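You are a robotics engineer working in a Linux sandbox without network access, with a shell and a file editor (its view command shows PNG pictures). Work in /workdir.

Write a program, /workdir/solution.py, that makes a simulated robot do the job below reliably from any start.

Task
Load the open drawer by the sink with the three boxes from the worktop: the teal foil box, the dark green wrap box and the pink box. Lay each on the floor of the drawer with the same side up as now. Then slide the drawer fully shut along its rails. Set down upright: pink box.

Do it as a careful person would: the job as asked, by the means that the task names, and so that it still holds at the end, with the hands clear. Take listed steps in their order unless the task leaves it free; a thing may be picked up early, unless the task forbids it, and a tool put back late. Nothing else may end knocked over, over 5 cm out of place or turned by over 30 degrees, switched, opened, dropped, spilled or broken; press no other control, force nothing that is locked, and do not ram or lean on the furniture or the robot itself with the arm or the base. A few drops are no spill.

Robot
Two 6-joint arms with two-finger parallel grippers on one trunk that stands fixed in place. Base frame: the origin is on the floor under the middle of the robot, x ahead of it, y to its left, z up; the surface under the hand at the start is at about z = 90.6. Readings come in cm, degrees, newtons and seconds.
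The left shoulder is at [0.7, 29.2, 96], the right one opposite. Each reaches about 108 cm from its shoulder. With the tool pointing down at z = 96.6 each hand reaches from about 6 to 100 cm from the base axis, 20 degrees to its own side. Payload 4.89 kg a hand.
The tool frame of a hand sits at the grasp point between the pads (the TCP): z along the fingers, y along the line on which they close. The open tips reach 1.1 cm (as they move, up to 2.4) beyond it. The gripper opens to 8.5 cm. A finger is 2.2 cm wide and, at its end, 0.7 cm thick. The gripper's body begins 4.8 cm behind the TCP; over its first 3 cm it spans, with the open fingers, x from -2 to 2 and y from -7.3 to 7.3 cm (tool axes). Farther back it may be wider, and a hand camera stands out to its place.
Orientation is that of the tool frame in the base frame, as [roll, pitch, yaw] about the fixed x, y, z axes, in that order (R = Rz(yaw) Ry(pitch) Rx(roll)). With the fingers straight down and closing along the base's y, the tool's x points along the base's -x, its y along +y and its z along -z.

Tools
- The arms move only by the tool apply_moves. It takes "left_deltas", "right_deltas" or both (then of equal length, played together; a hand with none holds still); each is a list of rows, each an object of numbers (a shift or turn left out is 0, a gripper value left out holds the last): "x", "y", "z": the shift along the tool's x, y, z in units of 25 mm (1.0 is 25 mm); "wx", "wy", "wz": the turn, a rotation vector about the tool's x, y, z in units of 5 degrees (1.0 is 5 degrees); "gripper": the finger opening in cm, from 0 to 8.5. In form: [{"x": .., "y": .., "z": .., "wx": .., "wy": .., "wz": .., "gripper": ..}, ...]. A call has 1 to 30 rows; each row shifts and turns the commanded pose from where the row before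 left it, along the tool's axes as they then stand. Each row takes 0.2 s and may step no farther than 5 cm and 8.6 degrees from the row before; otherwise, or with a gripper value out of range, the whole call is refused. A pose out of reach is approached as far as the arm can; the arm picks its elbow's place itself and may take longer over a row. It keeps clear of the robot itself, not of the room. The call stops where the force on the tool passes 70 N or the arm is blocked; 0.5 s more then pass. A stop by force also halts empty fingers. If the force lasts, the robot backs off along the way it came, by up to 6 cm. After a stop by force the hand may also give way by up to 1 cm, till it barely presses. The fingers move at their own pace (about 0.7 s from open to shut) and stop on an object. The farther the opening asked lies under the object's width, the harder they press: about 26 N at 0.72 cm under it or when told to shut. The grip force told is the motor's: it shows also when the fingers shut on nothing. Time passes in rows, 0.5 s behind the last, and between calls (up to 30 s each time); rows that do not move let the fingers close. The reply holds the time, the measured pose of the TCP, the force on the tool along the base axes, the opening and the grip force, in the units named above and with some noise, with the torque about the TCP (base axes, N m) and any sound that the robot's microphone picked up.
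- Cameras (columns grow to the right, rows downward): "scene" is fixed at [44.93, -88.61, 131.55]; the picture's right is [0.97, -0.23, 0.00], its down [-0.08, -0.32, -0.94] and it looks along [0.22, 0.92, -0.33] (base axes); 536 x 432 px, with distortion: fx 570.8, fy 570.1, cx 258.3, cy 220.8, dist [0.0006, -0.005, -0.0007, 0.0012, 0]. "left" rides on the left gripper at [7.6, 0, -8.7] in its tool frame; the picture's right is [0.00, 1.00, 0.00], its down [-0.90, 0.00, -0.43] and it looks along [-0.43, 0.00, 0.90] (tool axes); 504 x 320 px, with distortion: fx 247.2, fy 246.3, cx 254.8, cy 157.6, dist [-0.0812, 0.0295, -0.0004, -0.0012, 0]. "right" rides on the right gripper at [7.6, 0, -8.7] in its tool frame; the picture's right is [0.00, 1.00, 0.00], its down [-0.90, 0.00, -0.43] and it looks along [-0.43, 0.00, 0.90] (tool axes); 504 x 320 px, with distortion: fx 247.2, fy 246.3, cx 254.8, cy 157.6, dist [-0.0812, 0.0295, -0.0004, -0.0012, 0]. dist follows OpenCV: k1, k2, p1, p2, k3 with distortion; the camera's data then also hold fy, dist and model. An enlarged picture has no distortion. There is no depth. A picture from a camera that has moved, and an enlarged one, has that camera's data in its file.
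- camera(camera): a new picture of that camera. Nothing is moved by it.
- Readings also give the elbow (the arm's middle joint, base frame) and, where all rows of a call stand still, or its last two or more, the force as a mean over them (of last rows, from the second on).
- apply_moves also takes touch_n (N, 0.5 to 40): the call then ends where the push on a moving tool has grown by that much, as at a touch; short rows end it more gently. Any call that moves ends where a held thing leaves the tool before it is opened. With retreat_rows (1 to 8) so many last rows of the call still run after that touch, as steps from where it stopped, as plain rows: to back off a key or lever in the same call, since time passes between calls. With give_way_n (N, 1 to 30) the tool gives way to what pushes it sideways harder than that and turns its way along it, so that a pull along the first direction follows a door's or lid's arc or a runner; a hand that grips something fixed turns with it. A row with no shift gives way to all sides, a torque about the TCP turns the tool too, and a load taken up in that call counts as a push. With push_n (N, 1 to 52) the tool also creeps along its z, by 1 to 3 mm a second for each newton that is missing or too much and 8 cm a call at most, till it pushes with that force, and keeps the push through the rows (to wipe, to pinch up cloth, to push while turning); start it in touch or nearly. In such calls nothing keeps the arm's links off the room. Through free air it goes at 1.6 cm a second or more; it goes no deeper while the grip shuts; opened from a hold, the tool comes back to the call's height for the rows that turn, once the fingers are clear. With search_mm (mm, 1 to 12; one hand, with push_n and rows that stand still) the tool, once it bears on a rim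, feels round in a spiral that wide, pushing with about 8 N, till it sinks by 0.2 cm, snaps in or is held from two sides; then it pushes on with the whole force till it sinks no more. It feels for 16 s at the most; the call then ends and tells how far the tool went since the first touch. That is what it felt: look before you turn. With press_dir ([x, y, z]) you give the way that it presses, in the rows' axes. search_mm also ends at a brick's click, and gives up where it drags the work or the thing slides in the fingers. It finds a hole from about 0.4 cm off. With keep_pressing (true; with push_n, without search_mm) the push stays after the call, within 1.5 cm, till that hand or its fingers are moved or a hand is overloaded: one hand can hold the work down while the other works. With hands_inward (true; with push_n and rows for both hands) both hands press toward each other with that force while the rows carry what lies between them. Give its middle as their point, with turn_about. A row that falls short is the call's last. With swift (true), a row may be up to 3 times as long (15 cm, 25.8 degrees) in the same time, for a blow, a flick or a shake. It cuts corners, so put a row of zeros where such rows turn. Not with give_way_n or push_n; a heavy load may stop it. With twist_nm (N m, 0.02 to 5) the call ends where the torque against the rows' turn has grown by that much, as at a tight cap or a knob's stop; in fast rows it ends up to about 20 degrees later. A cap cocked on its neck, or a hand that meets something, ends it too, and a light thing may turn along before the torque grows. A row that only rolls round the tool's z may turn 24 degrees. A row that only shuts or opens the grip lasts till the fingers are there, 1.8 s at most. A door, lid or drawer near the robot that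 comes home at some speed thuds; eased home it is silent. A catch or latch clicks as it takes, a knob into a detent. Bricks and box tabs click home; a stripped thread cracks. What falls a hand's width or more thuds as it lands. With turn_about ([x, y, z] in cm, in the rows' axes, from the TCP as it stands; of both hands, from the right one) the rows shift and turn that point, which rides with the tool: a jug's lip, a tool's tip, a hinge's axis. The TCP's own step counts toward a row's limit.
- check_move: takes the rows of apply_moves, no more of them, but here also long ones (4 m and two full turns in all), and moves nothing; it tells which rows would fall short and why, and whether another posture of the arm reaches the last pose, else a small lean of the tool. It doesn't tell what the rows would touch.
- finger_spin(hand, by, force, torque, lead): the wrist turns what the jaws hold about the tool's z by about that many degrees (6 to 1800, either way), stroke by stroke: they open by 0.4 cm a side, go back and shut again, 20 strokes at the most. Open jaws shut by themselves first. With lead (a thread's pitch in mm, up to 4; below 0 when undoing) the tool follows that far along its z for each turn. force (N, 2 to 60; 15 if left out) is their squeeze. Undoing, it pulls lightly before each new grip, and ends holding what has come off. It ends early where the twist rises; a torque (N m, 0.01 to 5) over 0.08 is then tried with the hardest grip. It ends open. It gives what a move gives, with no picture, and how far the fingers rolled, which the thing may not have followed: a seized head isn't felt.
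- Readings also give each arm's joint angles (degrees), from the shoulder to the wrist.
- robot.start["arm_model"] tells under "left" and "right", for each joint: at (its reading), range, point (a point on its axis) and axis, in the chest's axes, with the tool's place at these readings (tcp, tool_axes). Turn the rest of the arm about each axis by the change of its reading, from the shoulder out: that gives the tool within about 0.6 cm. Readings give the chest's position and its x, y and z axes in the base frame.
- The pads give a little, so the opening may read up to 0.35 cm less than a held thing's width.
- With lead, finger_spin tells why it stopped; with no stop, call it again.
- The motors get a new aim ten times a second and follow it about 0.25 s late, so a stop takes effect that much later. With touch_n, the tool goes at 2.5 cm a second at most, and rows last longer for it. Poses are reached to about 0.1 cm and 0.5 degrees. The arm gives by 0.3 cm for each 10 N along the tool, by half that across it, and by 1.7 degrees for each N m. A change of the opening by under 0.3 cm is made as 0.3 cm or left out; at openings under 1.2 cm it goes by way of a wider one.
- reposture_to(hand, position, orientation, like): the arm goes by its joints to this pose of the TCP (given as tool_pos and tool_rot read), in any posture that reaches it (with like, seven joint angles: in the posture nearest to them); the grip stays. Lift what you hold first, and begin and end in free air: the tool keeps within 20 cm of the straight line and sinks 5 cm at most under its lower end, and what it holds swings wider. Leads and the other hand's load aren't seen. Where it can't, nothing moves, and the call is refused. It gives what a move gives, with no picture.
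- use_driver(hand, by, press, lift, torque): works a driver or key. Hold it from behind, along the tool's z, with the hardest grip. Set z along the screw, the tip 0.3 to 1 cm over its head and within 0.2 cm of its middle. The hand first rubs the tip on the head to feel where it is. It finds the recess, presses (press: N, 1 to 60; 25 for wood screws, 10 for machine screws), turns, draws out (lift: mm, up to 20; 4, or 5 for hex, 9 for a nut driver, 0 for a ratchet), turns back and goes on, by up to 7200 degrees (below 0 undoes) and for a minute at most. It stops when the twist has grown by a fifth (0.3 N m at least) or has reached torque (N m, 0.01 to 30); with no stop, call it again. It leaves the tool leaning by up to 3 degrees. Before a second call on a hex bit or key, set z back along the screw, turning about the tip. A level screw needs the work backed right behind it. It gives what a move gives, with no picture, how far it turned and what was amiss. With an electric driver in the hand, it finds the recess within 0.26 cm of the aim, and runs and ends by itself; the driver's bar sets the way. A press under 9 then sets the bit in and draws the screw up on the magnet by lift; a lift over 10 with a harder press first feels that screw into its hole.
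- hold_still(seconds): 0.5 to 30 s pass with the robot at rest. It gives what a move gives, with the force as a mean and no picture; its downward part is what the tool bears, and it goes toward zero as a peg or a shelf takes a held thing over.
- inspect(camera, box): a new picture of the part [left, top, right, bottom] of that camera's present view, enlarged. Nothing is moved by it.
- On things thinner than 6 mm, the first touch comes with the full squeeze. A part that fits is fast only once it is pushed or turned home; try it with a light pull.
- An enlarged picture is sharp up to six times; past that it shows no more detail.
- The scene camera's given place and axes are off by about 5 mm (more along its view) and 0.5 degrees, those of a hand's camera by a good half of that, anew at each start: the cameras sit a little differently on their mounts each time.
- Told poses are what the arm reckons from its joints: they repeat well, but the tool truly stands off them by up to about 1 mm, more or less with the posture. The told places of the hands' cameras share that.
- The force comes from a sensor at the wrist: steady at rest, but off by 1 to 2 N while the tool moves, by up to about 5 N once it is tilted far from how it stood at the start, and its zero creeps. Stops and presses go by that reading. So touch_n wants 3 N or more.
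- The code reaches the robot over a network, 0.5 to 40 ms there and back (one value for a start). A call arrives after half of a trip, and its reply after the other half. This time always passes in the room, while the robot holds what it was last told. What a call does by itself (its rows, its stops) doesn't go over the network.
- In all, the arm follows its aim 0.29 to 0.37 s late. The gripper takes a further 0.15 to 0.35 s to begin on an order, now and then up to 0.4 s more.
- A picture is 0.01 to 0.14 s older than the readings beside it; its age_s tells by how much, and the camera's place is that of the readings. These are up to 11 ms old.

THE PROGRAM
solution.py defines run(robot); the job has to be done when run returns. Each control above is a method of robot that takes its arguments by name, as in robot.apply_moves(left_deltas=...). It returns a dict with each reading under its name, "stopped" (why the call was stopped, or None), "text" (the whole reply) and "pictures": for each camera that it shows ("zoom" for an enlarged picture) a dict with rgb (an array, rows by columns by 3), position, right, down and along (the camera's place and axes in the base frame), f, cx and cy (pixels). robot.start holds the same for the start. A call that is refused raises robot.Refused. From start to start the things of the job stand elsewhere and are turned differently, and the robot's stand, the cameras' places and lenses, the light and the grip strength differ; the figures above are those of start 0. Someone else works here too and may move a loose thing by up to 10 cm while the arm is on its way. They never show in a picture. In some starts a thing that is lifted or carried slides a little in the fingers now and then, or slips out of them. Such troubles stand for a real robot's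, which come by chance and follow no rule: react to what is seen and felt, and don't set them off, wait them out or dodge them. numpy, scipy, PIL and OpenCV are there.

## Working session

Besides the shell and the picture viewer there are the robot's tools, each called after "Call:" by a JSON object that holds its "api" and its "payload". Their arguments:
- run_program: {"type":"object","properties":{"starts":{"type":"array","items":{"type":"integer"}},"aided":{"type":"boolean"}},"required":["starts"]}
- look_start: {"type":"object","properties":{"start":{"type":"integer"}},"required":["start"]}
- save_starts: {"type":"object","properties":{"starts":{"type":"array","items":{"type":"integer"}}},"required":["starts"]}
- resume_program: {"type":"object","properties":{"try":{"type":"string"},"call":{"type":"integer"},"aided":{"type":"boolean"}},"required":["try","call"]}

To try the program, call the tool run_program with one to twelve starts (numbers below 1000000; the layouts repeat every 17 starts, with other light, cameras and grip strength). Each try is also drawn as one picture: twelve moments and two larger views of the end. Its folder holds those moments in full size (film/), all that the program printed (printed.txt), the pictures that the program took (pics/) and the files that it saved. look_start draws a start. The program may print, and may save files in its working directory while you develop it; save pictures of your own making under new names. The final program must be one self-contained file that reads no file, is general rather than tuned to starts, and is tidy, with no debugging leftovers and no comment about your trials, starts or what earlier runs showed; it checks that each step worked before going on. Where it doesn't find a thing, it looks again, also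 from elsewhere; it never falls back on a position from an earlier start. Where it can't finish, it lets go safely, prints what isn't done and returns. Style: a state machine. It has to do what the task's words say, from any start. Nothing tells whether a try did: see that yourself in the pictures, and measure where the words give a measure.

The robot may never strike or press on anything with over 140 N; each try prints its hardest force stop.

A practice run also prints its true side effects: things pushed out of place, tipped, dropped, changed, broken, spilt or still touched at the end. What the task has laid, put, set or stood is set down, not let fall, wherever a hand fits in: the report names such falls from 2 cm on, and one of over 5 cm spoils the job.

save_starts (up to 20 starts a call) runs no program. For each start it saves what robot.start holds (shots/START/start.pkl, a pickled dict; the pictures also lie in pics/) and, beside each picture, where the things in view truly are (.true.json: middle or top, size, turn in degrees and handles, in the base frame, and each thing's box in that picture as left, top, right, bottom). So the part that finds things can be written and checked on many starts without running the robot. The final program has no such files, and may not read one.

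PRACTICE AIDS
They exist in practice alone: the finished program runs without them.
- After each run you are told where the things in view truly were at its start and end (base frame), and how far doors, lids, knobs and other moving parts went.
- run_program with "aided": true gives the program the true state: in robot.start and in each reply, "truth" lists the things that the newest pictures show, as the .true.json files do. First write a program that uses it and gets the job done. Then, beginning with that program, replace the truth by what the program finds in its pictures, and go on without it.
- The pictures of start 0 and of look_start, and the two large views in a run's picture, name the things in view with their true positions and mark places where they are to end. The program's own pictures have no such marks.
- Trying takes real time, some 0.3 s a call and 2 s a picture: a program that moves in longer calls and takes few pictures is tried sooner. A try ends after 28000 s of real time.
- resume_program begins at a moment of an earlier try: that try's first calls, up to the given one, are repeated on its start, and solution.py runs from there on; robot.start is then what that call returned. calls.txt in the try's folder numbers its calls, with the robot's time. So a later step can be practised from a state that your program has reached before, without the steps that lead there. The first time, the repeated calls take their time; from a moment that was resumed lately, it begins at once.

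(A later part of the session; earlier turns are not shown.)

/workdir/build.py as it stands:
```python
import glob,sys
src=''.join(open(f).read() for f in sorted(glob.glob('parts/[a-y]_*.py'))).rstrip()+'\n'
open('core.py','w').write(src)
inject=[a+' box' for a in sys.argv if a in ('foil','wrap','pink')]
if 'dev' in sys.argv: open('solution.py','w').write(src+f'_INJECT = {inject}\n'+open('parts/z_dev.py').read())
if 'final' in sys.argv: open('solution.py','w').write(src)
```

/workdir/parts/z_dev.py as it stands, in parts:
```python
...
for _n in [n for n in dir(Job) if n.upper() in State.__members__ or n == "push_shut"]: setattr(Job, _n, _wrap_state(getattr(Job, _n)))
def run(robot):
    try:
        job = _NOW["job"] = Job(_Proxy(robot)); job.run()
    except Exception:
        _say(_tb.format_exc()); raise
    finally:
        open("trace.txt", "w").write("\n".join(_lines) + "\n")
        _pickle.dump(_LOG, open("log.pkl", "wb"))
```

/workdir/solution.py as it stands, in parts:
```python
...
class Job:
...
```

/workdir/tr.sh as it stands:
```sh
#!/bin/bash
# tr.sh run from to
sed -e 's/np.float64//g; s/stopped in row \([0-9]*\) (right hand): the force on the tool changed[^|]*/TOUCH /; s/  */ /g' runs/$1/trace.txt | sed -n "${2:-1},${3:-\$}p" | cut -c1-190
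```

```bash
cd /workdir && for s in 35 52 53 54; do echo "== $s"; ./tr.sh 016_start$s | grep -E "^[A-Z]|likeness|!!|INJECT|plan_drag" | tr '\n' ';' | sed 's/ box//g' | cut -c1-2500; echo; done
```

```text
== 35
SURVEY None;CHOOSE None;FIND foil;GRASP foil;SLIDE foil;GRASP foil;CARRY foil; INJECT carry 7;!! CARRY: the held thing left the tool (made on purpose);RECOVER foil;CHECK foil;CHOOSE foil;FIND foil;GRASP foil; likeness 0.97718006;CARRY foil;LOWER foil;CHECK foil;CHOOSE foil;FIND wrap;GRASP wrap;SLIDE wrap;GRASP wrap;CARRY wrap; INJECT carry 9;!! CARRY: the held thing left the tool (made on purpose);RECOVER wrap;CHECK wrap;CHOOSE wrap;FIND wrap;GRASP wrap;PARK wrap;LOWER wrap;CHOOSE wrap;FIND wrap;GRASP wrap; likeness 0.9765311;CARRY wrap;LOWER wrap;CHECK wrap;CHOOSE wrap;FIND pink;GRASP pink;CARRY pink;LOWER pink;CHECK pink;CHOOSE pink;PUSH_SHUT pink;!! All threees are in the drawer and it is shut.;

== 52
SURVEY None;CHOOSE None;FIND foil;GRASP foil;SLIDE foil;GRASP foil;CARRY foil;LOWER foil; INJECT lower 6;!! LOWER: the held thing left the tool (made on purpose);RECOVER foil;CHECK foil;CHOOSE foil;FIND foil;GRASP foil;DRAG foil; plan_drag [1.42 1.41 0. ];CHOOSE foil;FIND foil;GRASP foil;PARK foil;LOWER foil;CHOOSE foil;FIND foil;GRASP foil; likeness 0.9945998;CARRY foil;LOWER foil;CHECK foil;CHOOSE foil;FIND wrap;GRASP wrap;SLIDE wrap;GRASP wrap;CARRY wrap;LOWER wrap; INJECT lower 1;!! LOWER: the held thing left the tool (made on purpose);RECOVER wrap;CHECK wrap;CHOOSE wrap;FIND wrap;GRASP wrap;PARK wrap;LOWER wrap;CHOOSE wrap;FIND wrap;GRASP wrap; likeness 0.9625918;CARRY wrap;LOWER wrap;CHECK wrap;CHOOSE wrap;FIND pink;GRASP pink;CARRY pink;LOWER pink;CHECK pink;CHOOSE pink;PUSH_SHUT pink;!! All threees are in the drawer and it is shut.;

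== 53
SURVEY None;CHOOSE None;FIND foil;GRASP foil;CARRY foil; INJECT carry 12;!! CARRY: the held thing left the tool (made on purpose);RECOVER foil;CHECK foil;CHOOSE foil;FIND foil;GRASP foil;PARK foil;LOWER foil;CHOOSE foil;FIND foil;GRASP foil; likeness 0.98793036;CARRY foil;LOWER foil;CHECK foil;CHOOSE foil;FIND wrap;GRASP wrap;SLIDE wrap;GRASP wrap;CARRY wrap;LOWER wrap; INJECT lower 6;!! LOWER: the held thing left the tool (made on purpose);RECOVER wrap;CHECK wrap;CHOOSE wrap;FIND wrap;GRASP wrap;PARK wrap;LOWER wrap;CHOOSE wrap;FIND wrap;GRASP wrap; likeness 0.9604156;CARRY wrap;LOWER wrap;CHECK wrap;CHOOSE wrap;FIND pink;GRASP pink;CARRY pink;PARK pink;LOWER pink;CHOOSE pink;FIND pink;GRASP pink;CARRY pink;PARK pink;LOWER pink;CHOOSE pink;FIND pink;GRASP pink;CARRY pink;LOWER pink;CHECK pink;CHOOSE pink;PUSH_SHUT pink;!! All threees are in the drawer and it is shut.;

== 54
SURVEY None;CHOOSE None;FIND foil;GRASP foil;SLIDE foil;GRASP foil;CARRY foil; INJECT carry 5;!! CARRY: the held thing left the tool (made on purpose);RECOVER foil;CHECK foil;CHOOSE foil;FIND foil;GRASP foil; likeness 0.99100035;CARRY foil;LOWER foil;CHECK foil;CHOOSE foil;FIND wrap;GRASP wrap;SLIDE wrap;GRASP wrap;CARRY wrap;LOWER wrap; INJECT lower 0;!! LOWER: the held thing left the tool (made on purpose);RECOVER wrap;CHECK wrap;CHOOSE wrap;FIND wrap;GRASP wrap;!! GRASP: the wrap is not where it was seen;RECOVER wrap;CHECK wrap;CHOOSE wrap;FIND wrap;GRASP wrap;PARK wrap;LOWER wrap;CHOOSE wrap;FIND wrap;GRASP wrap; likeness 0.9740884;CARRY wrap;LOWER wrap;CHECK wrap;CHOOSE wrap;FIND pink;GRASP pink;CARRY pink;LOWER pink;CHECK pink;CHOOSE pink;PUSH_SHUT pink;!! All threees are in the drawer and it is shut.;
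```

```bash
cd /workdir && n=$(grep -n "^FIND pink" runs/016_start53/trace.txt | head -1 | cut -d: -f1); ./tr.sh 016_start53 $n $((n+125)) | cut -c1-175
```

```text
FIND pink box
 213 t324.0 9r [-17.43 -1.96 46.72] [-179.9, 9.8, 135.0] F [-0.3, 0.5, 0.2] gap 8.5 0.0 | [-30.94 22.67 22.22] 135.0 0
 find_bowl (array([-36.62, 7.5 , 20.3 ]), 0.63, array([-0.06, 0.42, -0.02]))
 sight_flat pink box [-30.9 22.62 22.23] [-0.01 0.02 0.55] r0.90 s0.88 err [ 0.04 -0.04 0.01 0.57] ttilt 0
 plan_place [3.32 0. 4. ]
GRASP pink box
 plan_grasp (0.0, 0, 8.5)
 216 t327.2 11r [-30.88 22.62 34.91] [-180.0, 0.5, 135.4] F [0.1, 0.5, 0.1] gap 8.5 0.0 | [-30.94 22.67 22.22] 135.0 0
 sight_near pink box [-30.89 22.65 22.23] [-0. 0.01 0.37] r0.92 s0.93 err [ 0.05 -0.02 0.02 0.38] ttilt 0
 plan_grasp (0.0, 0, 8.5)
 219 t328.8 4r [-30.87 22.6 34.91] [-179.8, 0.0, 135.4] F [0.3, 0.6, 0.6] gap 8.5 0.0 | [-30.94 22.67 22.22] 135.0 0
 220 t332.1 13r 7.0 [-30.88 22.57 29.32] [179.7, -0.2, 135.4] F [-0.5, 0.1, 0.6] gap 8.5 0.0 | [-30.94 22.67 22.22] 135.0 0
 sight_near pink box [-31.24 22.65 22.28] [-0. 0. -0.01] r0.93 s0.75 err [-0.3 -0.02 0.06 0. ] ttilt 0
 223 t333.8 4r [-30.9 22.68 29.44] [-179.8, -0.1, 134.9] F [-0.2, 0.6, 0.4] gap 8.5 0.0 | [-30.94 22.67 22.22] 135.0 0
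 224 t338.8 22r 5.0 [-30.86 22.68 22.77] [179.7, -0.2, 134.9] F [0.0, 0.1, 0.1] gap 8.5 0.0 | [-30.94 22.67 22.22] 135.0 0
 225 t341.2 3r [-30.86 22.66 23.07] [179.7, 0.2, 134.9] F [-1.6, -1.6, 10.3] gap 6.16 29.1 | [-30.94 22.67 22.22] 135.0 0
 226 t342.4 0r [-30.85 22.66 23.11] [179.7, 0.2, 135.0] F [-1.7, 0.2, 11.1] gap 6.16 27.7 | [-30.94 22.67 22.22] 135.0 0
 sight_near pink box [-31.05 22.59 22.19] [-0.19 1.85 -0.12] r0.92 s0.83 err [-0.11 -0.08 -0.03 -0.1 ] ttilt 0
CARRY pink box
 plan_place [3.32 0. 4. ]
 plan_carry ['[-31.05 22.59 24.47]', '[-20.37 22.59 24.47]', '[-20.37 9. 24.47]', '[-19.18 8.55 24.45]', '[-7.34 4.05 24.32]', '[ 3.32 -0. 24.2 ]']
 229 t347.0 14r [-20.13 9.13 25.09] [179.9, -0.4, 135.0] F [-0.4, -0.4, 0.0] gap 5.88 12.0 | [-23.52 9.16 22.22] 135.0 0
 sight_near pink box [-23.53 9.07 22.08] [ 0.08 -0.4 -0.06] r0.88 s0.65 err [-0.01 -0.09 -0.24 -0.05] ttilt 0
PARK pink box
 plan_carry ['[-23.53 9.07 24.26]', '[-23.48 9.11 24.26]', '[-22.89 9.58 24.23]', '[-22.37 10. 24.2 ]']
 232 t351.1 12r [-20.66 7.07 27.18] [179.5, 0.3, 75.0] F [-0.7, 0.3, -1.8] gap 5.88 12.1 | [-22.39 10.01 24.42] 75.0 1
LOWER pink box
 sight_near pink box [-22.43 10.01 24.21] [ -0.45 0.61 -59.96] r0.86 s0.75 err [-0.03 -0.04 -0.2 0.05] ttilt 1
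 235 t352.8 4r [-20.6 7.05 27.29] [179.9, -0.4, 75.0] F [0.0, 0.3, -2.2] gap 5.88 12.0 | [-22.32 9.94 24.42] 75.0 0
 236 t353.8 2r 7.0 [-20.59 7.05 26.36] [179.9, -0.4, 75.0] F [-0.1, -0.2, -1.9] gap 5.88 12.0 | [-22.32 9.94 23.52] 75.0 0
 237 t356.3 19r 4.0 [-20.64 7. 25.08] [-180.0, -0.3, 75.0] F [-0.6, 0.2, -1.1] gap 5.88 11.7 TOUCH | [-22.32 9.94 22.22] 75.0 0
 238 t357.9 3r [-20.64 7.01 25.09] [180.0, -0.4, 75.0] F [-0.1, 0.2, 1.2] gap 7.17 0.0 | [-22.32 9.94 22.22] 75.0 0
 239 t360.0 7r [-20.62 7.12 31.55] [180.0, -0.4, 75.0] F [0.3, 0.2, 0.2] gap 7.17 0.0 | [-22.32 9.94 22.22] 75.0 0
CHOOSE pink box
FIND pink box
 240 t363.4 14r [-17.44 -2.04 46.74] [179.9, 9.8, 134.7] F [-0.2, -0.2, 0.4] gap 7.17 0.0 | [-22.32 9.94 22.22] 75.0 0
 241 t365.3 3r [-17.43 -2.04 46.74] [179.9, 9.8, 134.7] F [0.0, -0.2, 0.2] gap 8.5 0.2 | [-22.32 9.94 22.22] 75.0 0
 find_bowl (array([-38.37, 6. , 20.3 ]), 0.67, array([-0.17, 0.04, -0.02]))
 sight_flat pink box [-22.34 9.83 22.21] [ 0.01 0.02 -60.64] r0.87 s0.73 err [ 0.08 -0.07 -0. -0.63] ttilt 0
 plan_place [3.32 0. 4. ]
GRASP pink box
 plan_grasp (0.0, 0, 8.5)
 244 t370.1 19r [-22.4 9.85 34.81] [-179.7, 0.0, -105.4] F [-0.3, 0.7, 0.9] gap 8.5 0.2 | [-22.32 9.94 22.22] 75.0 0
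 sight_near pink box [-22.22 9.88 22.23] [ -0.01 -0.04 119.76] r0.89 s0.95 err [ 0.1 0.06 0.01 -0.22] ttilt 0
 plan_grasp (0.0, 0, 8.5)
 247 t371.8 4r [-22.18 9.8 34.8 ] [179.8, 0.1, -105.4] F [-0.1, 0.0, -0.1] gap 8.5 0.1 | [-22.32 9.94 22.22] 75.0 0
 248 t375.0 13r 7.0 [-22.28 9.93 29.38] [179.7, -0.4, -105.4] F [0.0, 0.5, 0.1] gap 8.5 0.1 | [-22.32 9.94 22.22] 75.0 0
 sight_near pink box [-22.2 9.89 22.21] [ 0. -0.08 119.78] r0.92 s0.94 err [ 0.1 0.08 -0. -0.21] ttilt 0
 251 t376.7 4r [-22.19 9.98 29.3 ] [-179.6, 0.0, -104.9] F [0.1, 0.0, 0.3] gap 8.5 0.1 | [-22.32 9.94 22.22] 75.0 0
 252 t381.8 22r 5.0 [-22.23 9.94 22.94] [179.9, 0.1, -104.9] F [0.2, 0.3, 0.7] gap 8.5 0.1 | [-22.32 9.94 22.22] 75.0 0
 253 t384.2 3r [-22.25 9.95 23.25] [-179.9, 0.3, -105.4] F [-0.9, -0.2, 8.5] gap 6.05 17.9 | [-22.25 9.87 22.22] 75.0 0
 sight_near pink box [-22.05 9.84 22.08] [ 0.26 1.04 119.44] r0.86 s0.80 err [ 0.12 0.15 -0.14 -0.55] ttilt 0
CARRY pink box
 plan_place [3.32 0. 4. ]
 plan_carry ['[-22.05 9.84 24.36]', '[-22.05 9. 24.36]', '[-20.79 8.55 24.35]', '[-8.1 4.05 24.27]', '[ 3.32 -0. 24.2 ]']
 256 t386.1 5r [-22.23 9.08 25.28] [179.9, 0.1, -105.4] F [-0.3, -0.9, 3.0] gap 5.92 12.8 | [-22.39 9.3 22.22] 74.0 0
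 sight_near pink box [-22.17 9.28 22.09] [ 0.22 0.88 119.36] r0.89 s0.88 err [ 0.12 0.18 -0.13 0.38] ttilt 0
PARK pink box
 plan_carry ['[-22.17 9.28 24.33]', '[-22.18 9.32 24.33]', '[-22.28 9.68 24.26]', '[-22.37 10. 24.2 ]']
 259 t388.0 5r [-22.4 9.7 27.46] [179.8, -0.7, -105.4] F [1.7, 1.2, 1.7] gap 5.92 12.8 | [-22.46 9.8 22.22] 74.0 0
LOWER pink box
 sight_near pink box [-22.27 9.8 22.08] [ 0.21 0.22 119.34] r0.90 s0.95 err [ 0.09 0.17 -0.13 0.35] ttilt 0
 262 t389.6 4r [-22.48 9.9 28.66] [179.4, -1.3, -105.4] F [0.0, 0.0, -2.6] gap 5.88 12.0 | [-22.6 10.08 23.42] 74.0 1
 263 t391.9 18r 4.0 [-22.52 9.93 27.5 ] [179.4, -1.2, -105.4] F [0.2, 0.2, -1.4] gap 5.88 12.6 TOUCH | [-22.6 10.08 22.22] 74.0 0
 264 t393.7 3r [-22.51 9.87 27.48] [179.5, -0.7, -105.4] F [-0.1, 0.2, 0.3] gap 7.17 0.0 | [-22.53 10.01 22.22] 74.0 0
 265 t395.8 7r [-22.47 9.76 33.98] [179.5, -0.7, -105.4] F [0.6, -0.1, 0.0] gap 7.17 0.1 | [-22.53 10.01 22.22] 74.0 0
CHOOSE pink box
FIND pink box
 266 t400.4 20r [-17.26 -2.05 46.69] [-179.9, 10.2, 135.4] F [0.2, 0.3, -0.3] gap 7.17 0.1 | [-22.53 10.01 22.22] 74.0 0
 267 t402.1 3r [-17.26 -2.05 46.68] [-179.9, 10.2, 135.4] F [0.3, 0.1, -0.3] gap 8.5 0.1 | [-22.53 10.01 22.22] 74.0 0
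 find_bowl (array([-38.37, 6. , 20.3 ]), 0.69, array([-0.17, 0.04, -0.02]))
 sight_flat pink box [-22.61 9.92 22.21] [ 0. 0.02 -60.83] r0.86 s0.62 err [ 0.04 -0.12 -0.01 0.19] ttilt 0
 plan_place [3.32 0. 4. ]
GRASP pink box
 plan_grasp (0.0, 0, 8.5)
 270 t406.6 18r [-22.61 9.97 34.85] [179.7, -0.2, -105.9] F [0.6, 0.4, -0.4] gap 8.5 0.0 | [-22.53 10.01 22.22] 74.0 0
 sight_near pink box [-22.44 9.97 22.23] [ 0. -0.04 119.13] r0.91 s0.94 err [0.08 0.06 0.02 0.14] ttilt 0
 plan_grasp (0.0, 0, 8.5)
 273 t408.3 4r [-22.39 10. 34.87] [-179.7, 0.2, -106.0] F [0.3, 0.0, -0.1] gap 8.5 0.2 | [-22.53 10.01 22.22] 74.0 0
 274 t411.5 13r 7.0 [-22.45 9.97 29.28] [-179.9, -0.3, -106.0] F [0.1, 0.1, 0.6] gap 8.5 0.1 | [-22.53 10.01 22.22] 74.0 0
 sight_near pink box [-22.4 9.97 22.25] [ 0.01 -0.07 119.13] r0.91 s0.94 err [0.1 0.1 0.04 0.15] ttilt 0
 277 t413.2 4r [-22.4 9.99 29.41] [179.8, 0.3, -105.5] F [-0.1, 0.1, -0.7] gap 8.5 0.1 | [-22.53 10.01 22.22] 74.0 0
 278 t418.2 22r 5.0 [-22.37 9.97 22.78] [-179.9, -0.4, -106.0] F [0.9, -0.4, 0.6] gap 8.5 0.0 | [-22.53 10.01 22.22] 74.0 0
 279 t420.5 3r [-22.4 9.99 23.17] [-179.8, -0.1, -105.9] F [-3.2, -0.5, 11.1] gap 6.12 19.7 | [-22.46 10.08 22.22] 74.0 0
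 280 t421.6 0r [-22.39 9.99 23.19] [-179.8, 0.0, -105.9] F [-0.9, -1.0, 9.2] gap 6.09 18.1 | [-22.46 10.08 22.22] 74.0 0
 sight_near pink box [-22.27 10. 22.09] [ 0.39 1. 119.13] r0.86 s0.78 err [ 0.16 0.12 -0.12 0.15] ttilt 0
CARRY pink box
 plan_place [3.32 0. 4. ]
 plan_carry ['[-22.27 10. 24.36]', '[-22.27 9. 24.36]', '[-20.99 8.55 24.35]', '[-8.2 4.05 24.27]', '[ 3.32 -0. 24.2 ]']
 283 t423.6 5r [-22.4 9.03 25.04] [-179.8, -0.2, -105.9] F [0.0, -0.3, -2.2] gap 6.05 17.7 | [-22.46 9.09 24.02] 74.0 0
 sight_near pink box [-22.28 9.07 23.9 ] [ 0.52 0.66 118.91] r0.87 s0.80 err [ 0.1 0.15 -0.12 -0.07] ttilt 0
 286 t429.2 24r [ 3.3 0.1 25.23] [179.8, -1.1, 135.2] F [0.4, -0.2, -2.2] gap 5.88 13.9 | [ 3.35 0.1 23.32] -45.0 1
LOWER pink box
 sight_near pink box [ 3.37 0. 23.16] [ 0.02 -0.76 0.22] r0.92 s0.87 err [-0.02 0.1 -0.15 0.23] ttilt 1
 289 t432.1 10r [ 3.23 0.08 14.59] [179.9, -0.2, 134.7] F [0.2, 0.0, -2.0] gap 5.88 13.6 | [ 3.28 0.03 12.72] -45.0 0
 sight_near pink box [ 3.27 0.02 12.54] [ 0.05 0.22 -0.27] r0.92 s0.92 err [ 0. 0.01 -0.17 -0.26] ttilt 0
 292 t433.7 4r [ 3.23 0.08 14.63] [179.9, -0.2, 135.2] F [-0.2, 0.3, -2.0] gap 5.88 14.0 | [ 3.28 0.03 12.72] -45.0 0
 293 t437.8 17r 7.0 [3.29 0.03 7.32] [-180.0, -0.6, 135.2] F [0.0, 0.1, -2.0] gap 5.88 14.2 | [3.28 0.03 5.42] -45.0 0
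 294 t440.2 19r 4.0 [3.33 0.03 5.93] [-180.0, -0.6, 135.2] F [0.0, -0.1, -2.3] gap 5.88 14.3 TOUCH | [3.42 0.03 4.12] -45.0 0
 295 t441.8 3r [3.33 0.03 5.93] [-180.0, -0.6, 135.2] F [0.0, -0.1, 0.1] gap 7.17 0.1 | [3.42 0.03 4.02] -45.0 0
 296 t443.9 7r [ 3.31 0.1 12.49] [179.9, -0.6, 134.7] F [-0.1, -0.1, -0.8] gap 7.17 0.0 | [3.42 0.03 4.02] -45.0 0
CHECK pink box
 297 t446.7 11r [ 2.1 0.05 40.98] [-179.9, -11.8, 135.0] F [0.1, 0.1, -0.3] gap 7.17 0.1 | [3.42 0.03 4.02] -45.0 0
 298 t448.6 3r [ 2.1 0.04 40.98] [179.6, -11.9, 135.1] F [-0.2, -0.3, 0.0] gap 8.5 0.1 | [3.42 0.03 4.02] -45.0 0
 fit_drawer (array([55.79, -2.2 , 73.33]), 135.05, (-13.29), (0.8))
 sight_flat foil box [3.28 7.71 2.49] [0. 0.02 0.47] r0.76 s0.85 err [ 0.07 -0.12 -0.02 0.49] ttilt 0
 sight_flat pink box [3.4 0.14 4.01] [-0. 0.01 -0.04] r0.91 s0.74 err [ 0.02 -0.11 -0.01 -0.03] ttilt 0
 sight_flat wrap box [ 3.2 -7.48 2.51] [ -0.01 -0.01 179.69] r0.93 s0.75 err [-0.08 -0.01 -0. -0.3 ] ttilt 0
CHOOSE pink box
PUSH_SHUT pink box
 301 t452.3 11r [31.99 0.16 31.16] [-179.8, 18.0, 135.3] F [0.8, 0.1, 0.2] gap 0.0 27.8 | [3.42 0.03 4.02] -45.0 0
 302 t458.9 30r 7.0 [31.93 0.18 17.57] [-179.8, 17.9, 135.3] F [0.8, 0.6, 0.6] gap 0.0 28.1 | [3.42 0.03 4.02] -45.0 0
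 303 t464.9 27r 7.0 [31.94 0.27 5.38] [-179.8, 17.9, 135.3] F [0.2, 0.2, 1.1] gap 0.0 27.9 | [3.42 0.03 4.02] -45.0 0
 304 t471.6 30r 40.0 [17.33 0.28 5.4 ] [-179.7, 17.8, 135.3] F [-2.5, 2.9, 0.5] gap 0.0 25.1 | [-7.47 0.03 4.02] -45.0 0
 305 t478.2 30r 40.0 [2.44 0.24 5.49] [-179.8, 17.7, 135.3] F [-1.6, 3.6, 0.3] gap 0.0 24.9 | [-22.32 0.04 4.02] -45.0 0
 306 t482.5 18r 40.0 [-6.38 0.18 5.57] [-179.8, 17.8, 135.3] F [-2.2, 3.0, 0.2] gap 0.0 24.6 | [-31.23 0.04 4.02] -45.0 0
 307 t487.2 28r 12.0 [-10.89 -0.05 5.56] [-179.9, 17.8, 135.2] F [-0.6, 1.2, 0.3] gap 0.0 28.4 TOUCH | [-43.25 -8.16 -19.38] -136.0 0
 308 t490.5 13r [ 3.26 -0.05 35.6 ] [-179.8, 18.6, 134.8] F [1.0, 0.3, 0.1] gap 0.0 28.5 | [-36.46 0.04 4.02] -45.0 0
!! All three boxes are in the drawer and it is shut.
```

```bash
cd /workdir && n=$(grep -n "not where" runs/016_start54/trace.txt | head -1 | cut -d: -f1); ./tr.sh 016_start54 $((n-45)) $((n+50)) | grep -v "^ [0-9]* t"
```

```text
 sight_near wrap box [-23.95 -13.93 20.75] [ 0.21 -0.23 89.98] r0.88 s0.90 err [-0.13 -0.1 0.3 0.08] ttilt 0
 sight_near wrap box [-23.91 -13.92 20.66] [ 0.41 -0.06 90. ] r0.87 s0.88 err [-0.12 -0.14 0.21 0.1 ] ttilt 0
CARRY wrap box
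 plan_place [ 3.28 -7.5 2.5 ]
 plan_carry ['[-23.91 -13.92 22.73]', '[-23.91 -9. 22.73]', '[-22.55 -8.93 22.73]', '[-8.96 -8.18 22.72]', '[ 3.28 -7.5 22.7 ]']
 sight_near wrap box [-23.93 -8.96 22.67] [ 0.43 -0.1 89.93] r0.86 s0.80 err [-0.03 -0.18 0.22 0.03] ttilt 0
LOWER wrap box
 sight_near wrap box [ 3.23 -7.46 22.76] [-0.15 0.28 0.57] r0.90 s0.84 err [ 0.11 -0.11 0.2 -0.33] ttilt 1
 INJECT lower 0
!! LOWER: the held thing left the tool (made on purpose)
RECOVER wrap box
CHECK wrap box
 fit_drawer (array([55.72, -2.12, 73.47]), 135.06, (-13.43), (0.89))
CHOOSE wrap box
FIND wrap box
 find_bowl (array([-36.7, 7. , 20.3]), 0.67, array([-0.22, 0.33, 0.24]))
 sight_flat pink box [-30.78 21.82 22.23] [-0.01 0.02 0.23] r0.89 s0.89 err [ 0.34 -0.24 0.27 0.33] ttilt 0
 sight_flat foil box [3.27 7.54 2.53] [ -0.01 0.01 -179.33] r0.83 s0.91 err [ 0.06 -0.03 0.28 0.77] ttilt 0
 sight_flat wrap box [ 3.3 -2.47 2.55] [ -0. 0.01 -178.85] r0.82 s0.86 err [ 0.03 -0.07 0.3 0.26] ttilt 0
 sight_flat pink box [-30.78 21.82 22.23] [ 0.01 -0.02 -179.77] r0.88 s0.72 err [ 0.34 -0.24 0.27 0.33] ttilt 0
GRASP wrap box
 plan_grasp (0.0, 0, 7.5)
 sight_near wrap box [ 3.49 -2.46 2.58] [ 0.01 -0.03 0.97] r0.75 s0.56 err [ 0.22 -0.07 0.32 0.07] ttilt 0
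 plan_grasp (0.0, 0, 7.5)
 sight_near wrap box [ 3.18 -2.36 2.58] [ 0.01 -0.03 0.72] r0.72 s0.26 err [-0.09 0.04 0.32 -0.18] ttilt 0
!! GRASP: the wrap box is not where it was seen
RECOVER wrap box
CHECK wrap box
 fit_drawer (array([55.73, -2.13, 73.45]), 135.1, (-13.43), (0.87))
CHOOSE wrap box
FIND wrap box
 find_bowl (array([-36.7, 7. , 20.3]), 0.66, array([-0.22, 0.33, 0.24]))
 sight_flat pink box [-30.78 21.83 22.23] [ 0.01 -0.02 -179.77] r0.89 s0.86 err [ 0.34 -0.22 0.27 0.33] ttilt 0
 sight_flat foil box [3.29 7.56 2.54] [ 0. -0.01 0.62] r0.83 s0.90 err [ 0.08 -0.01 0.29 0.73] ttilt 0
 sight_flat wrap box [ 3.3 -2.57 2.54] [ 0.01 -0. 0.82] r0.82 s0.83 err [ 0.03 -0.17 0.29 -0.08] ttilt 0
 sight_flat pink box [-30.78 21.83 22.23] [ 0.01 -0.02 -179.77] r0.89 s0.69 err [ 0.34 -0.23 0.27 0.33] ttilt 0
GRASP wrap box
 plan_grasp (0.0, 0, 7.5)
 sight_near wrap box [ 3.55 -2.47 2.57] [ 0.01 -0.03 0.95] r0.75 s0.64 err [ 0.28 -0.08 0.32 0.05] ttilt 0
 plan_grasp (0.0, 0, 7.5)
 sight_near wrap box [ 3.27 -2.53 2.61] [ 0.02 -0.03 1.06] r0.86 s0.64 err [-0. -0.13 0.36 0.16] ttilt 0
 sight_near wrap box [ 3.25 -2.63 2.57] [-0.15 0.12 0.64] r0.89 s0.65 err [-0.02 -0.09 0.21 -0.26] ttilt 0
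PARK wrap box
 plan_carry ['[ 3.25 -2.63 22.74]', '[ 2.11 -2.8 22.74]', '[-9.23 -4.48 22.72]', '[-19.45 -6. 22.7 ]']
LOWER wrap box
 sight_near wrap box [-19.04 -5.96 22.76] [0.06 0.13 0.85] r0.81 s0.67 err [ 0.25 -0.13 0.2 -0.04] ttilt 0
CHOOSE wrap box
FIND wrap box
 find_bowl (array([-36.7, 7. , 20.3]), 0.64, array([-0.22, 0.33, 0.24]))
 sight_flat pink box [-30.78 21.84 22.22] [-0.01 0.02 0.24] r0.89 s0.88 err [ 0.35 -0.22 0.27 0.35] ttilt 0
 sight_flat foil box [3.32 7.56 2.54] [ -0. 0.01 -179.37] r0.82 s0.86 err [ 0.1 -0.01 0.28 0.73] ttilt 0
 sight_flat wrap box [-19.54 -5.99 20.69] [ -0.01 0.01 -179.63] r0.86 s0.82 err [ 0.18 -0.03 0.23 0.47] ttilt 0
```

```bash
cd /workdir && python3 - <<'EOF'
s=open('parts/z_dev.py').read()
s=s.replace("def run(robot):","""_study = Job.study_top; _TIPPED = set()
def _study_top(self, view):
    _study(self, view)
    if self.name in _TIP and self.name not in _TIPPED: self.fallen.add(self.name)
Job.study_top = _study_top
_tip = Job.tip
def _tip_once(self):
    _TIPPED.add(self.name); return _tip(self)
Job.tip = _tip_once
def run(robot):""")
open('parts/z_dev.py','w').write(s)
b=open('build.py').read()
b=b.replace("""f'_INJECT = {inject}\\n'""","""f'_INJECT = {inject}\\n_TIP = {[a[4:]+" box" for a in sys.argv if a.startswith("tip-")]}\\n'""")
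open('build.py','w').write(b)
EOF
python3 build.py dev tip-foil tip-pink && grep -n "_TIP =" solution.py && python3 -c "import solution"
```

```text
1445:_TIP = ['foil box', 'pink box']
```

Call:
{"api": "run_program", "payload": {"starts": [55,56], "aided": true}}

```text
start 55: the program ran to its end; ended at 442 s after 281 calls; force stops 0; side effects: none; picture: runs/017_start55/film.png
truly, at the start (base frame, cm): foil box middle [79.8, -11.7, 93.9], turned 142.0 degrees; wrap cabinet drawer inside top [59.2, -5.7, 73.2], turned -135.0 degrees; wrap box middle [96.2, -13.4, 93.9], turned 135.0 degrees; zip bags box middle [66.2, -46.0, 95.4], turned -11.0 degrees; wrap cabinet drawer middle [56.5, -3.0, 77.0], slid to 39.0 (shut 0.0, open 40.0); lemon end middle [80.2, -34.2, 93.0], turned 135.0 degrees; carrot top middle [81.1, -37.7, 93.0], turned 135.0 degrees; scrap bowl middle [81.7, -35.7, 93.5], turned 135.0 degrees; cucumber end middle [83.7, -35.2, 93.0], turned 135.0 degrees
truly, at the end (base frame, cm): foil box middle [79.7, -36.9, 75.7], turned 45.0 degrees; wrap box middle [90.3, -26.2, 75.7], turned 45.0 degrees; zip bags box middle [84.9, -31.5, 77.2], turned -45.0 degrees; wrap cabinet drawer middle [84.1, -30.5, 77.0], slid to -0.0 (shut 0.0, open 40.0); scrap bowl middle [81.7, -35.7, 93.5], turned 135.0 degrees; carrot top middle [81.1, -37.7, 93.0], turned 135.0 degrees
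truly, parts that move: wrap cabinet drawer slides from 0 (shut) to 400 (open) mm: 390 at the start, -0 to 390 on the way, -0 at the end; tray cabinet drawer slides from 0 (shut) to 400 (open) mm: 0 at the start, 0 to 0 on the way, 0 at the end; wrap cabinet door turns from 0 (shut) to 100 (open) degrees: 0 at the start, 0 to 0 on the way, 0 at the end; syrup pump slides from 0 (shut) to 13 (open) mm: -0 at the start, -0 to -0 on the way, -0 at the end; kitchen tap spout turns from 0 (shut) to 60 (open) degrees: 0 at the start, 0 to 0 on the way, 0 at the end
[32.3] TIP: there is no spot to set the foil box down
[441.6] All three boxes are in the drawer and it is shut.

start 56: the program ran to its end; ended at 549 s after 394 calls; force stops 0; side effects: none; picture: runs/017_start56/film.png
truly, at the start (base frame, cm): foil box middle [84.1, -10.9, 93.9], turned -32.0 degrees; wrap cabinet drawer inside top [62.8, -2.2, 73.2], turned -135.0 degrees; wrap box middle [98.9, -10.7, 93.9], turned 135.0 degrees; zip bags box middle [68.1, -37.7, 95.4], turned -72.0 degrees; wrap cabinet drawer middle [60.0, 0.6, 77.0], slid to 39.0 (shut 0.0, open 40.0); lemon end middle [82.9, -31.5, 93.0], turned 135.0 degrees; scrap bowl middle [84.4, -33.0, 93.5], turned 135.0 degrees; carrot top middle [83.8, -35.0, 93.0], turned 135.0 degrees
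truly, at the end (base frame, cm): foil box middle [81.9, -12.7, 93.9], turned 134.0 degrees; wrap cabinet drawer inside top [62.8, -2.2, 73.2], turned -135.0 degrees; wrap box middle [104.8, -3.5, 93.9], turned 135.0 degrees; zip bags box middle [68.1, -37.7, 95.4], turned -72.0 degrees; wrap cabinet drawer middle [60.0, 0.6, 77.0], slid to 39.0 (shut 0.0, open 40.0); lemon end middle [82.9, -31.5, 93.0], turned 135.0 degrees; cucumber end middle [86.4, -32.5, 93.0], turned 135.0 degrees; scrap bowl middle [84.4, -33.0, 93.5], turned 135.0 degrees; empty peach tea can middle [112.6, -7.6, 97.5], turned -170.0 degrees; tray cabinet drawer middle [112.0, -3.0, 77.2], slid to 0.0 (shut 0.0, open 40.0)
truly, parts that move: wrap cabinet drawer slides from 0 (shut) to 400 (open) mm: 390 at the start, 390 to 390 on the way, 390 at the end; tray cabinet drawer slides from 0 (shut) to 400 (open) mm: 0 at the start, 0 to 0 on the way, 0 at the end
[47.1] FIND: the right hand fell short of its goal
[79.8] TIP: there is no spot to set the foil box down
[121.4] TIP: there is no spot to set the foil box down
[163.2] TIP: there is no spot to set the foil box down
[204.8] TIP: there is no spot to set the foil box down
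[246.3] TIP: there is no spot to set the foil box down
[288.2] TIP: there is no spot to set the foil box down
[329.9] TIP: there is no spot to set the foil box down
[371.8] TIP: there is no spot to set the foil box down
[414.1] TIP: there is no spot to set the foil box down
[455.8] TIP: there is no spot to set the foil box down
[498.5] TIP: there is no spot to set the foil box down
[540.1] TIP: there is no spot to set the foil box down
[548.9] Not done: the foil box is not laid in the drawer; the wrap box is not laid in the drawer; the pink box is not laid in the drawer; the foil box fell and may have another side up; the drawer is not shut.
```

```bash
cd /workdir && ./tr.sh 017_start55 | grep -v "^ [0-9]* t" | grep -vE "find_bowl|fit_drawer" | sed -n 1,32p; echo ...; n=$(grep -n "^TIP pink" runs/017_start55/trace.txt | head -1 | cut -d: -f1); ./tr.sh 017_start55 $((n-6)) $((n+62)) | cut -c1-170;  ./tr.sh 017_start55 | grep -E "^[A-Z]|likeness|!!" | tr '\n' ';' | sed 's/ box//g'
```

```text
SURVEY None
CHOOSE None
FIND foil box
 sight_flat foil box [-18.81 -10.27 20.69] [-0. 0.02 97.01] r0.83 s0.88 err [ 0.07 0.08 -0.05 -0.07] ttilt 0
 sight_flat wrap box [-31.51 -20.61 20.73] [ 0. 0.01 90.14] r0.87 s0.87 err [ 0.14 0.01 -0.01 0.06] ttilt 0
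 sight_flat pink box [-33.17 23.39 22.21] [ 0. 0. -145.26] r0.90 s0.93 err [-0.12 0.23 -0.04 0.66] ttilt 0
 plan_place [3.27 7.5 2.5 ]
GRASP foil box
 plan_grasp (0.0, 0, 7.5)
 sight_near foil box [-18.66 -10.22 20.71] [-0. 0.05 96.92] r0.85 s0.93 err [ 0.11 -0.07 -0.03 -0.16] ttilt 0
 plan_grasp (0.0, 0, 7.5)
 sight_near foil box [-18.67 -10.11 20.73] [-0.01 0.1 96.88] r0.86 s0.94 err [ 0.22 -0.07 -0.01 -0.2 ] ttilt 0
 sight_near foil box [-18.59 -10.01 20.73] [ 0.26 0.02 96.88] r0.78 s0.83 err [ 0.24 -0.08 -0.01 -0.2 ] ttilt 0
TIP foil box
!! TIP: there is no spot to set the foil box down
RECOVER foil box
 sight_near foil box [-18.59 -10.02 20.73] [ 0.24 -0.01 96.88] r0.78 s0.85 err [ 0.24 -0.09 -0.01 -0.2 ] ttilt 0
PARK foil box
 plan_carry ['[-18.59 -10.02 22.71]', '[-18.63 -10.01 22.71]', '[-19.07 -10.01 22.71]', '[-19.46 -10. 22.7 ]']
LOWER foil box
 sight_near foil box [-19.44 -10.15 22.66] [-0.02 0.83 96.92] r0.81 s0.85 err [ 0.1 -0.07 0.02 -0.16] ttilt 1
CHOOSE foil box
FIND foil box
 sight_flat wrap box [-31.56 -20.62 20.72] [ -0. -0.01 -89.59] r0.88 s0.83 err [ 0.12 0.06 -0.02 0.33] ttilt 0
 sight_flat pink box [-33.18 23.44 22.21] [-0. 0. 34.45] r0.90 s0.95 err [-0.14 0.19 -0.03 0.37] ttilt 0
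 sight_flat foil box [-19.54 -10.15 20.69] [-0.01 0.04 96.39] r0.88 s0.64 err [ 0.04 -0.03 -0.06 -0.69] ttilt 0
 sight_flat wrap box [-31.4 -20.61 20.73] [ 0. 0.01 89.79] r0.88 s0.77 err [ 0.14 -0.1 -0.01 -0.3 ] ttilt 0
 sight_flat pink box [-33.17 23.44 22.21] [ 0. -0. -145.6] r0.89 s0.85 err [-0.14 0.2 -0.04 0.32] ttilt 0
GRASP foil box
 plan_grasp (0.0, 0, 7.5)
 sight_near foil box [-19.46 -10.04 20.72] [-0.01 0.08 96.64] r0.85 s0.90 err [ 0.14 -0.12 -0.02 -0.45] ttilt 0
 likeness 0.993888
...
 132 t192.1 6r 7.0 [-33.34 23.54 32.12] [180.0, 0.0, 168.8] F [-0.5, 0.0, 0.2] gap 8.5 0.0 | [-33.4 23.52 22.24] -11.0 0
 sight_near pink box [-33.26 23.44 22.27] [-0. 0.05 33.76] r0.93 s0.92 err [-0.07 0.14 0.03 -0.32] ttilt 0
 135 t193.8 4r [-33.28 23.45 32.25] [180.0, 0.1, 168.8] F [-0.3, -0.5, -0.4] gap 8.5 0.1 | [-33.4 23.52 22.24] -11.0 0
 136 t198.8 22r 5.0 [-33.24 23.45 25.67] [180.0, 0.1, 168.8] F [-1.0, -0.4, 0.2] gap 8.5 0.1 | [-33.4 23.52 22.24] -11.0 0
 137 t201.3 3r [-33.22 23.4 25.7 ] [-179.9, 0.1, 168.8] F [-0.7, -1.7, 0.3] gap 5.9 12.9 | [-33.26 23.38 22.24] -11.0 0
 sight_near pink box [-33.18 23.34 22.18] [ 0.17 -0.49 34.17] r0.93 s0.89 err [-0.05 0.07 -0.06 0.09] ttilt 0
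TIP pink box
 plan_carry ['[-33.18 23.34 27.98]', '[-32.7 21.78 28.02]', '[-27.84 6.11 28.42]', '[-23.46 -8. 28.79]']
 140 t207.0 24r [-20.98 -7.96 31.19] [-131.6, 0.7, -135.1] F [0.0, 0.0, -4.4] gap 5.9 13.3 | [-23.53 -8.08 28.84] 45.0 48
LOWER pink box
 sight_near pink box [-23.51 -8.03 28.76] [48.52 0.2 89.93] r0.79 s0.58 err [-0.05 0.02 -0.08 -0.15] ttilt 48
 143 t208.7 4r [-20.93 -7.91 31.16] [-131.0, 0.5, -135.1] F [0.6, 0.5, -4.8] gap 5.9 12.9 | [-23.46 -8.01 28.84] 45.0 49
 144 t211.3 10r 7.0 [-20.85 -7.99 26.63] [-131.1, 0.4, -134.6] F [0.9, 0.1, -5.0] gap 5.9 13.2 | [-23.39 -8.08 24.34] 46.0 49
 145 t213.8 19r 4.0 [-20.85 -7.98 25.43] [-131.2, 0.4, -135.1] F [0.8, -0.3, -5.2] gap 5.9 13.0 TOUCH | [-23.39 -8.08 23.14] 45.0 49
 146 t215.4 3r [-20.85 -7.98 25.42] [-131.2, 0.4, -135.1] F [0.8, 0.0, -3.3] gap 7.09 0.1 | [-22.96 -8.08 23.04] 45.0 53
 147 t217.5 7r [-16.03 -7.85 29.72] [-131.2, 0.4, -135.1] F [1.7, -0.3, -2.3] gap 7.09 0.0 | [-20.27 -8.07 21.24] 45.0 90
CHOOSE pink box
FIND pink box
 148 t221.9 19r [-17.43 -2.12 46.71] [179.8, 10.1, 134.9] F [0.3, -0.1, -1.0] gap 7.09 0.0 | [-20.27 -8.07 21.24] 45.0 90
 149 t223.6 3r [-17.43 -2.12 46.71] [179.8, 10.1, 134.9] F [0.1, -0.1, -1.1] gap 8.5 0.0 | [-20.27 -8.07 21.24] 45.0 90
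 find_bowl (array([-37.21, 5.25, 20.3 ]), 0.65, array([ 0.12, -0.1 , -0.04]))
 152 t226.1 9r [ 2.03 0.11 41.09] [179.8, -12.2, 135.0] F [0.2, -0.6, 0.3] gap 8.5 0.0 | [-20.27 -8.07 21.24] 45.0 90
 154 t229.8 15r [ 1.91 -0.04 40.94] [179.8, -12.1, -134.8] F [-0.4, -0.8, -0.1] gap 8.5 0.0 | [-20.27 -8.07 21.24] 45.0 90
 sight_flat foil box [3. 7.64 2.51] [ -0. 0. 179.96] r0.86 s0.82 err [-0.11 0.05 -0.03 -0.12] ttilt 0
 sight_flat wrap box [ 3.12 -7.49 2.55] [-0. -0.02 -0.11] r0.89 s0.75 err [-0.01 -0.08 0.01 -0.19] ttilt 0
 sight_flat pink box [-19.24 -8.13 22.2 ] [-0.01 0.01 89.19] r0.88 s0.45 err [ 0.06 1.03 0.96 -0.89] ttilt 90
 sight_flat pink box SIDE [-20.26 -8.06 21.21] [ 0.01 -0.01 -90.23] r0.92 s0.69 err [-0.01 0.01 -0.03 -0.31] ttilt 90
GRASP pink box
 plan_grasp (0.0, 0, 8.5)
 157 t234.1 10r [-20.3 -8. 33.86] [-179.9, -0.1, -135.3] F [-0.1, -0.8, 0.0] gap 8.5 0.1 | [-20.27 -8.07 21.24] 45.0 90
 sight_near pink box SIDE [-20.24 -8.04 21.28] [-0.01 0.03 89.82] r0.94 s0.96 err [-0.03 0.04 0.03 -0.26] ttilt 90
 likeness 0.0
 plan_grasp (0.0, 0, 8.5)
 160 t235.8 4r [-20.17 -8.05 33.84] [-179.8, -0.1, -135.3] F [0.3, -1.1, 0.1] gap 8.5 0.0 | [-20.27 -8.07 21.24] 45.0 90
 161 t238.4 10r 7.0 [-20.27 -8.02 29.65] [-179.9, -0.1, -135.3] F [0.3, 0.1, 0.2] gap 8.5 0.0 | [-20.27 -8.07 21.24] 45.0 90
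 sight_near pink box SIDE [-20.22 -8.05 21.29] [-0. 0.01 89.79] r0.94 s0.96 err [-0.02 0.06 0.05 -0.29] ttilt 90
 164 t240.1 4r [-20.26 -8.01 29.64] [179.9, 0.4, -135.3] F [0.1, -0.3, 0.1] gap 8.5 0.0 | [-20.27 -8.07 21.24] 45.0 90
 165 t245.1 22r 5.0 [-20.25 -8.02 23.26] [179.7, -0.4, -135.3] F [0.3, -1.0, -0.1] gap 8.5 0.0 | [-20.27 -8.07 21.24] 45.0 90
 166 t246.8 3r [-20.27 -8.02 23.31] [179.7, -0.3, -135.3] F [-0.1, -0.1, -0.1] gap 7.92 9.8 | [-20.2 -8.14 21.24] 45.0 90
 sight_near pink box SIDE [-20.14 -8.03 21.17] [-0.12 -0.34 89.68] r0.91 s0.88 err [-0.11 0.06 -0.07 -0.4 ] ttilt 90
TIP pink box
 plan_carry ['[-20.14 -8.03 23.26]', '[-20.31 -8.03 23.35]', '[-21.97 -8.01 24.27]', '[-23.46 -8. 25.09]']
 169 t250.4 14r [-21.51 -8.04 26.05] [-115.0, -0.1, -135.1] F [0.5, -0.3, -5.8] gap 7.92 10.6 | [-23.32 -8.15 25.14] 45.0 155
LOWER pink box
 sight_near pink box SIDE [-23.36 -8.04 25.07] [65.22 -0.09 90.04] r0.81 s0.67 err [-0.11 -0.04 -0.08 -0.04] ttilt 155
 172 t252.1 4r [-21.59 -7.95 26.11] [-115.0, -0.1, -135.1] F [1.0, 0.1, -5.3] gap 7.92 9.6 | [-23.32 -8.01 25.14] 45.0 155
 173 t253.2 2r 7.0 [-21.63 -8.09 25.23] [-115.2, 0.1, -135.1] F [1.7, 0.5, -5.2] gap 7.92 9.8 | [-23.39 -8.22 24.34] 45.0 155
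 174 t255.7 19r 4.0 [-21.65 -7.97 24.03] [-115.0, 0.1, -135.0] F [1.5, 0.8, -4.7] gap 7.92 10.4 TOUCH | [-23.39 -8.08 23.14] 45.0 155
 175 t257.4 3r [-21.65 -7.97 24.02] [-115.1, 0.1, -135.0] F [1.1, 0.9, -3.1] gap 8.53 0.2 | [-23.1 -8.08 23.04] 45.0 158
 176 t258.5 0r [-21.65 -7.97 24.02] [-115.1, 0.1, -135.0] F [1.3, 0.9, -3.2] gap 8.53 0.0 | [-23.1 -8.08 23.04] 45.0 158
 177 t260.5 7r [-15.76 -7.97 26.77] [-115.1, 0.1, -135.0] F [1.7, 0.4, -4.0] gap 8.53 0.0 | [-20.98 -8.07 22.24] 46.0 180
CHOOSE pink box
FIND pink box
 178 t265.4 21r [-17.39 -2.01 46.72] [179.9, 10.2, 134.7] F [-0.1, -0.1, -1.2] gap 8.53 0.1 | [-20.98 -8.07 22.24] 46.0 180
 find_bowl (array([-37.21, 5.25, 20.3 ]), 0.68, array([ 0.12, -0.1 , -0.04]))
 181 t267.9 9r [ 1.99 0.03 41.06] [180.0, -12.2, 134.8] F [-0.1, 0.0, 0.0] gap 8.53 0.0 | [-20.98 -8.07 22.24] 46.0 180
 183 t271.6 15r [ 1.99 0.06 41.06] [-179.9, -11.9, -135.0] F [-0.1, -1.1, -0.4] gap 8.53 0.0 | [-20.98 -8.07 22.24] 46.0 180
 sight_flat foil box [2.98 7.63 2.51] [ -0.01 0. 179.97] r0.86 s0.81 err [-0.12 0.04 -0.03 -0.11] ttilt 0
 sight_flat wrap box [ 3.07 -7.61 2.52] [-0.01 -0.01 -0.34] r0.88 s0.76 err [-0.06 -0.2 -0.02 -0.43] ttilt 0
 sight_flat pink box [-20.93 -8. 22.22] [-0.03 -0.01 90.63] r0.92 s0.78 err [-0.08 0.06 -0.02 -0.45] ttilt 180
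 sight_flat pink box SIDE [-21.93 -7.97 21.21] [ -0.02 0.01 -89.51] r0.88 s0.56 err [-0.12 -0.94 -1.03 -0.59] ttilt 180
GRASP pink box
 plan_grasp (0.0, 0, 8.5)
 186 t275.8 10r [-20.91 -7.99 34.82] [179.9, 0.0, -134.6] F [-0.3, -0.5, -0.6] gap 8.53 0.1 | [-20.98 -8.07 22.24] 46.0 180
 sight_near pink box [-20.92 -7.98 22.27] [-0.04 0.01 90.99] r0.94 s0.98 err [-0.09 0.07 0.03 -0.09] ttilt 180
 likeness 0.13769071
 plan_grasp (0.0, 0, 8.5)
 189 t277.5 4r [-20.92 -7.98 34.82] [179.9, 0.0, -134.1] F [0.2, -0.3, -0.1] gap 8.53 0.1 | [-20.98 -8.07 22.24] 46.0 180
 190 t279.3 6r 7.0 [-20.94 -8. 32.18] [179.9, 0.0, -134.1] F [0.0, -0.1, 0.4] gap 8.53 0.1 | [-20.98 -8.07 22.24] 46.0 180
SURVEY None;CHOOSE None;FIND foil;GRASP foil;TIP foil;!! TIP: there is no spot to set the foil down;RECOVER foil;PARK foil;LOWER foil;CHOOSE foil;FIND foil;GRASP foil; likeness 0.993888;CARRY foil;LOWER foil;CHECK foil;CHOOSE foil;FIND wrap;GRASP wrap;SLIDE wrap;GRASP wrap;CARRY wrap;LOWER wrap;CHECK wrap;CHOOSE wrap;FIND pink;GRASP pink;TIP pink;LOWER pink;CHOOSE pink;FIND pink;GRASP pink; likeness 0.0;TIP pink;LOWER pink;CHOOSE pink;FIND pink;GRASP pink; likeness 0.13769071;TIP pink;LOWER pink;CHOOSE pink;FIND pink;GRASP pink; likeness 0.0;TIP pink;LOWER pink;CHOOSE pink;FIND pink;GRASP pink; likeness 0.9803047;CARRY pink;LOWER pink;CHECK pink;CHOOSE pink;PUSH_SHUT pink;!! All threees are in the drawer and it is shut.;
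```

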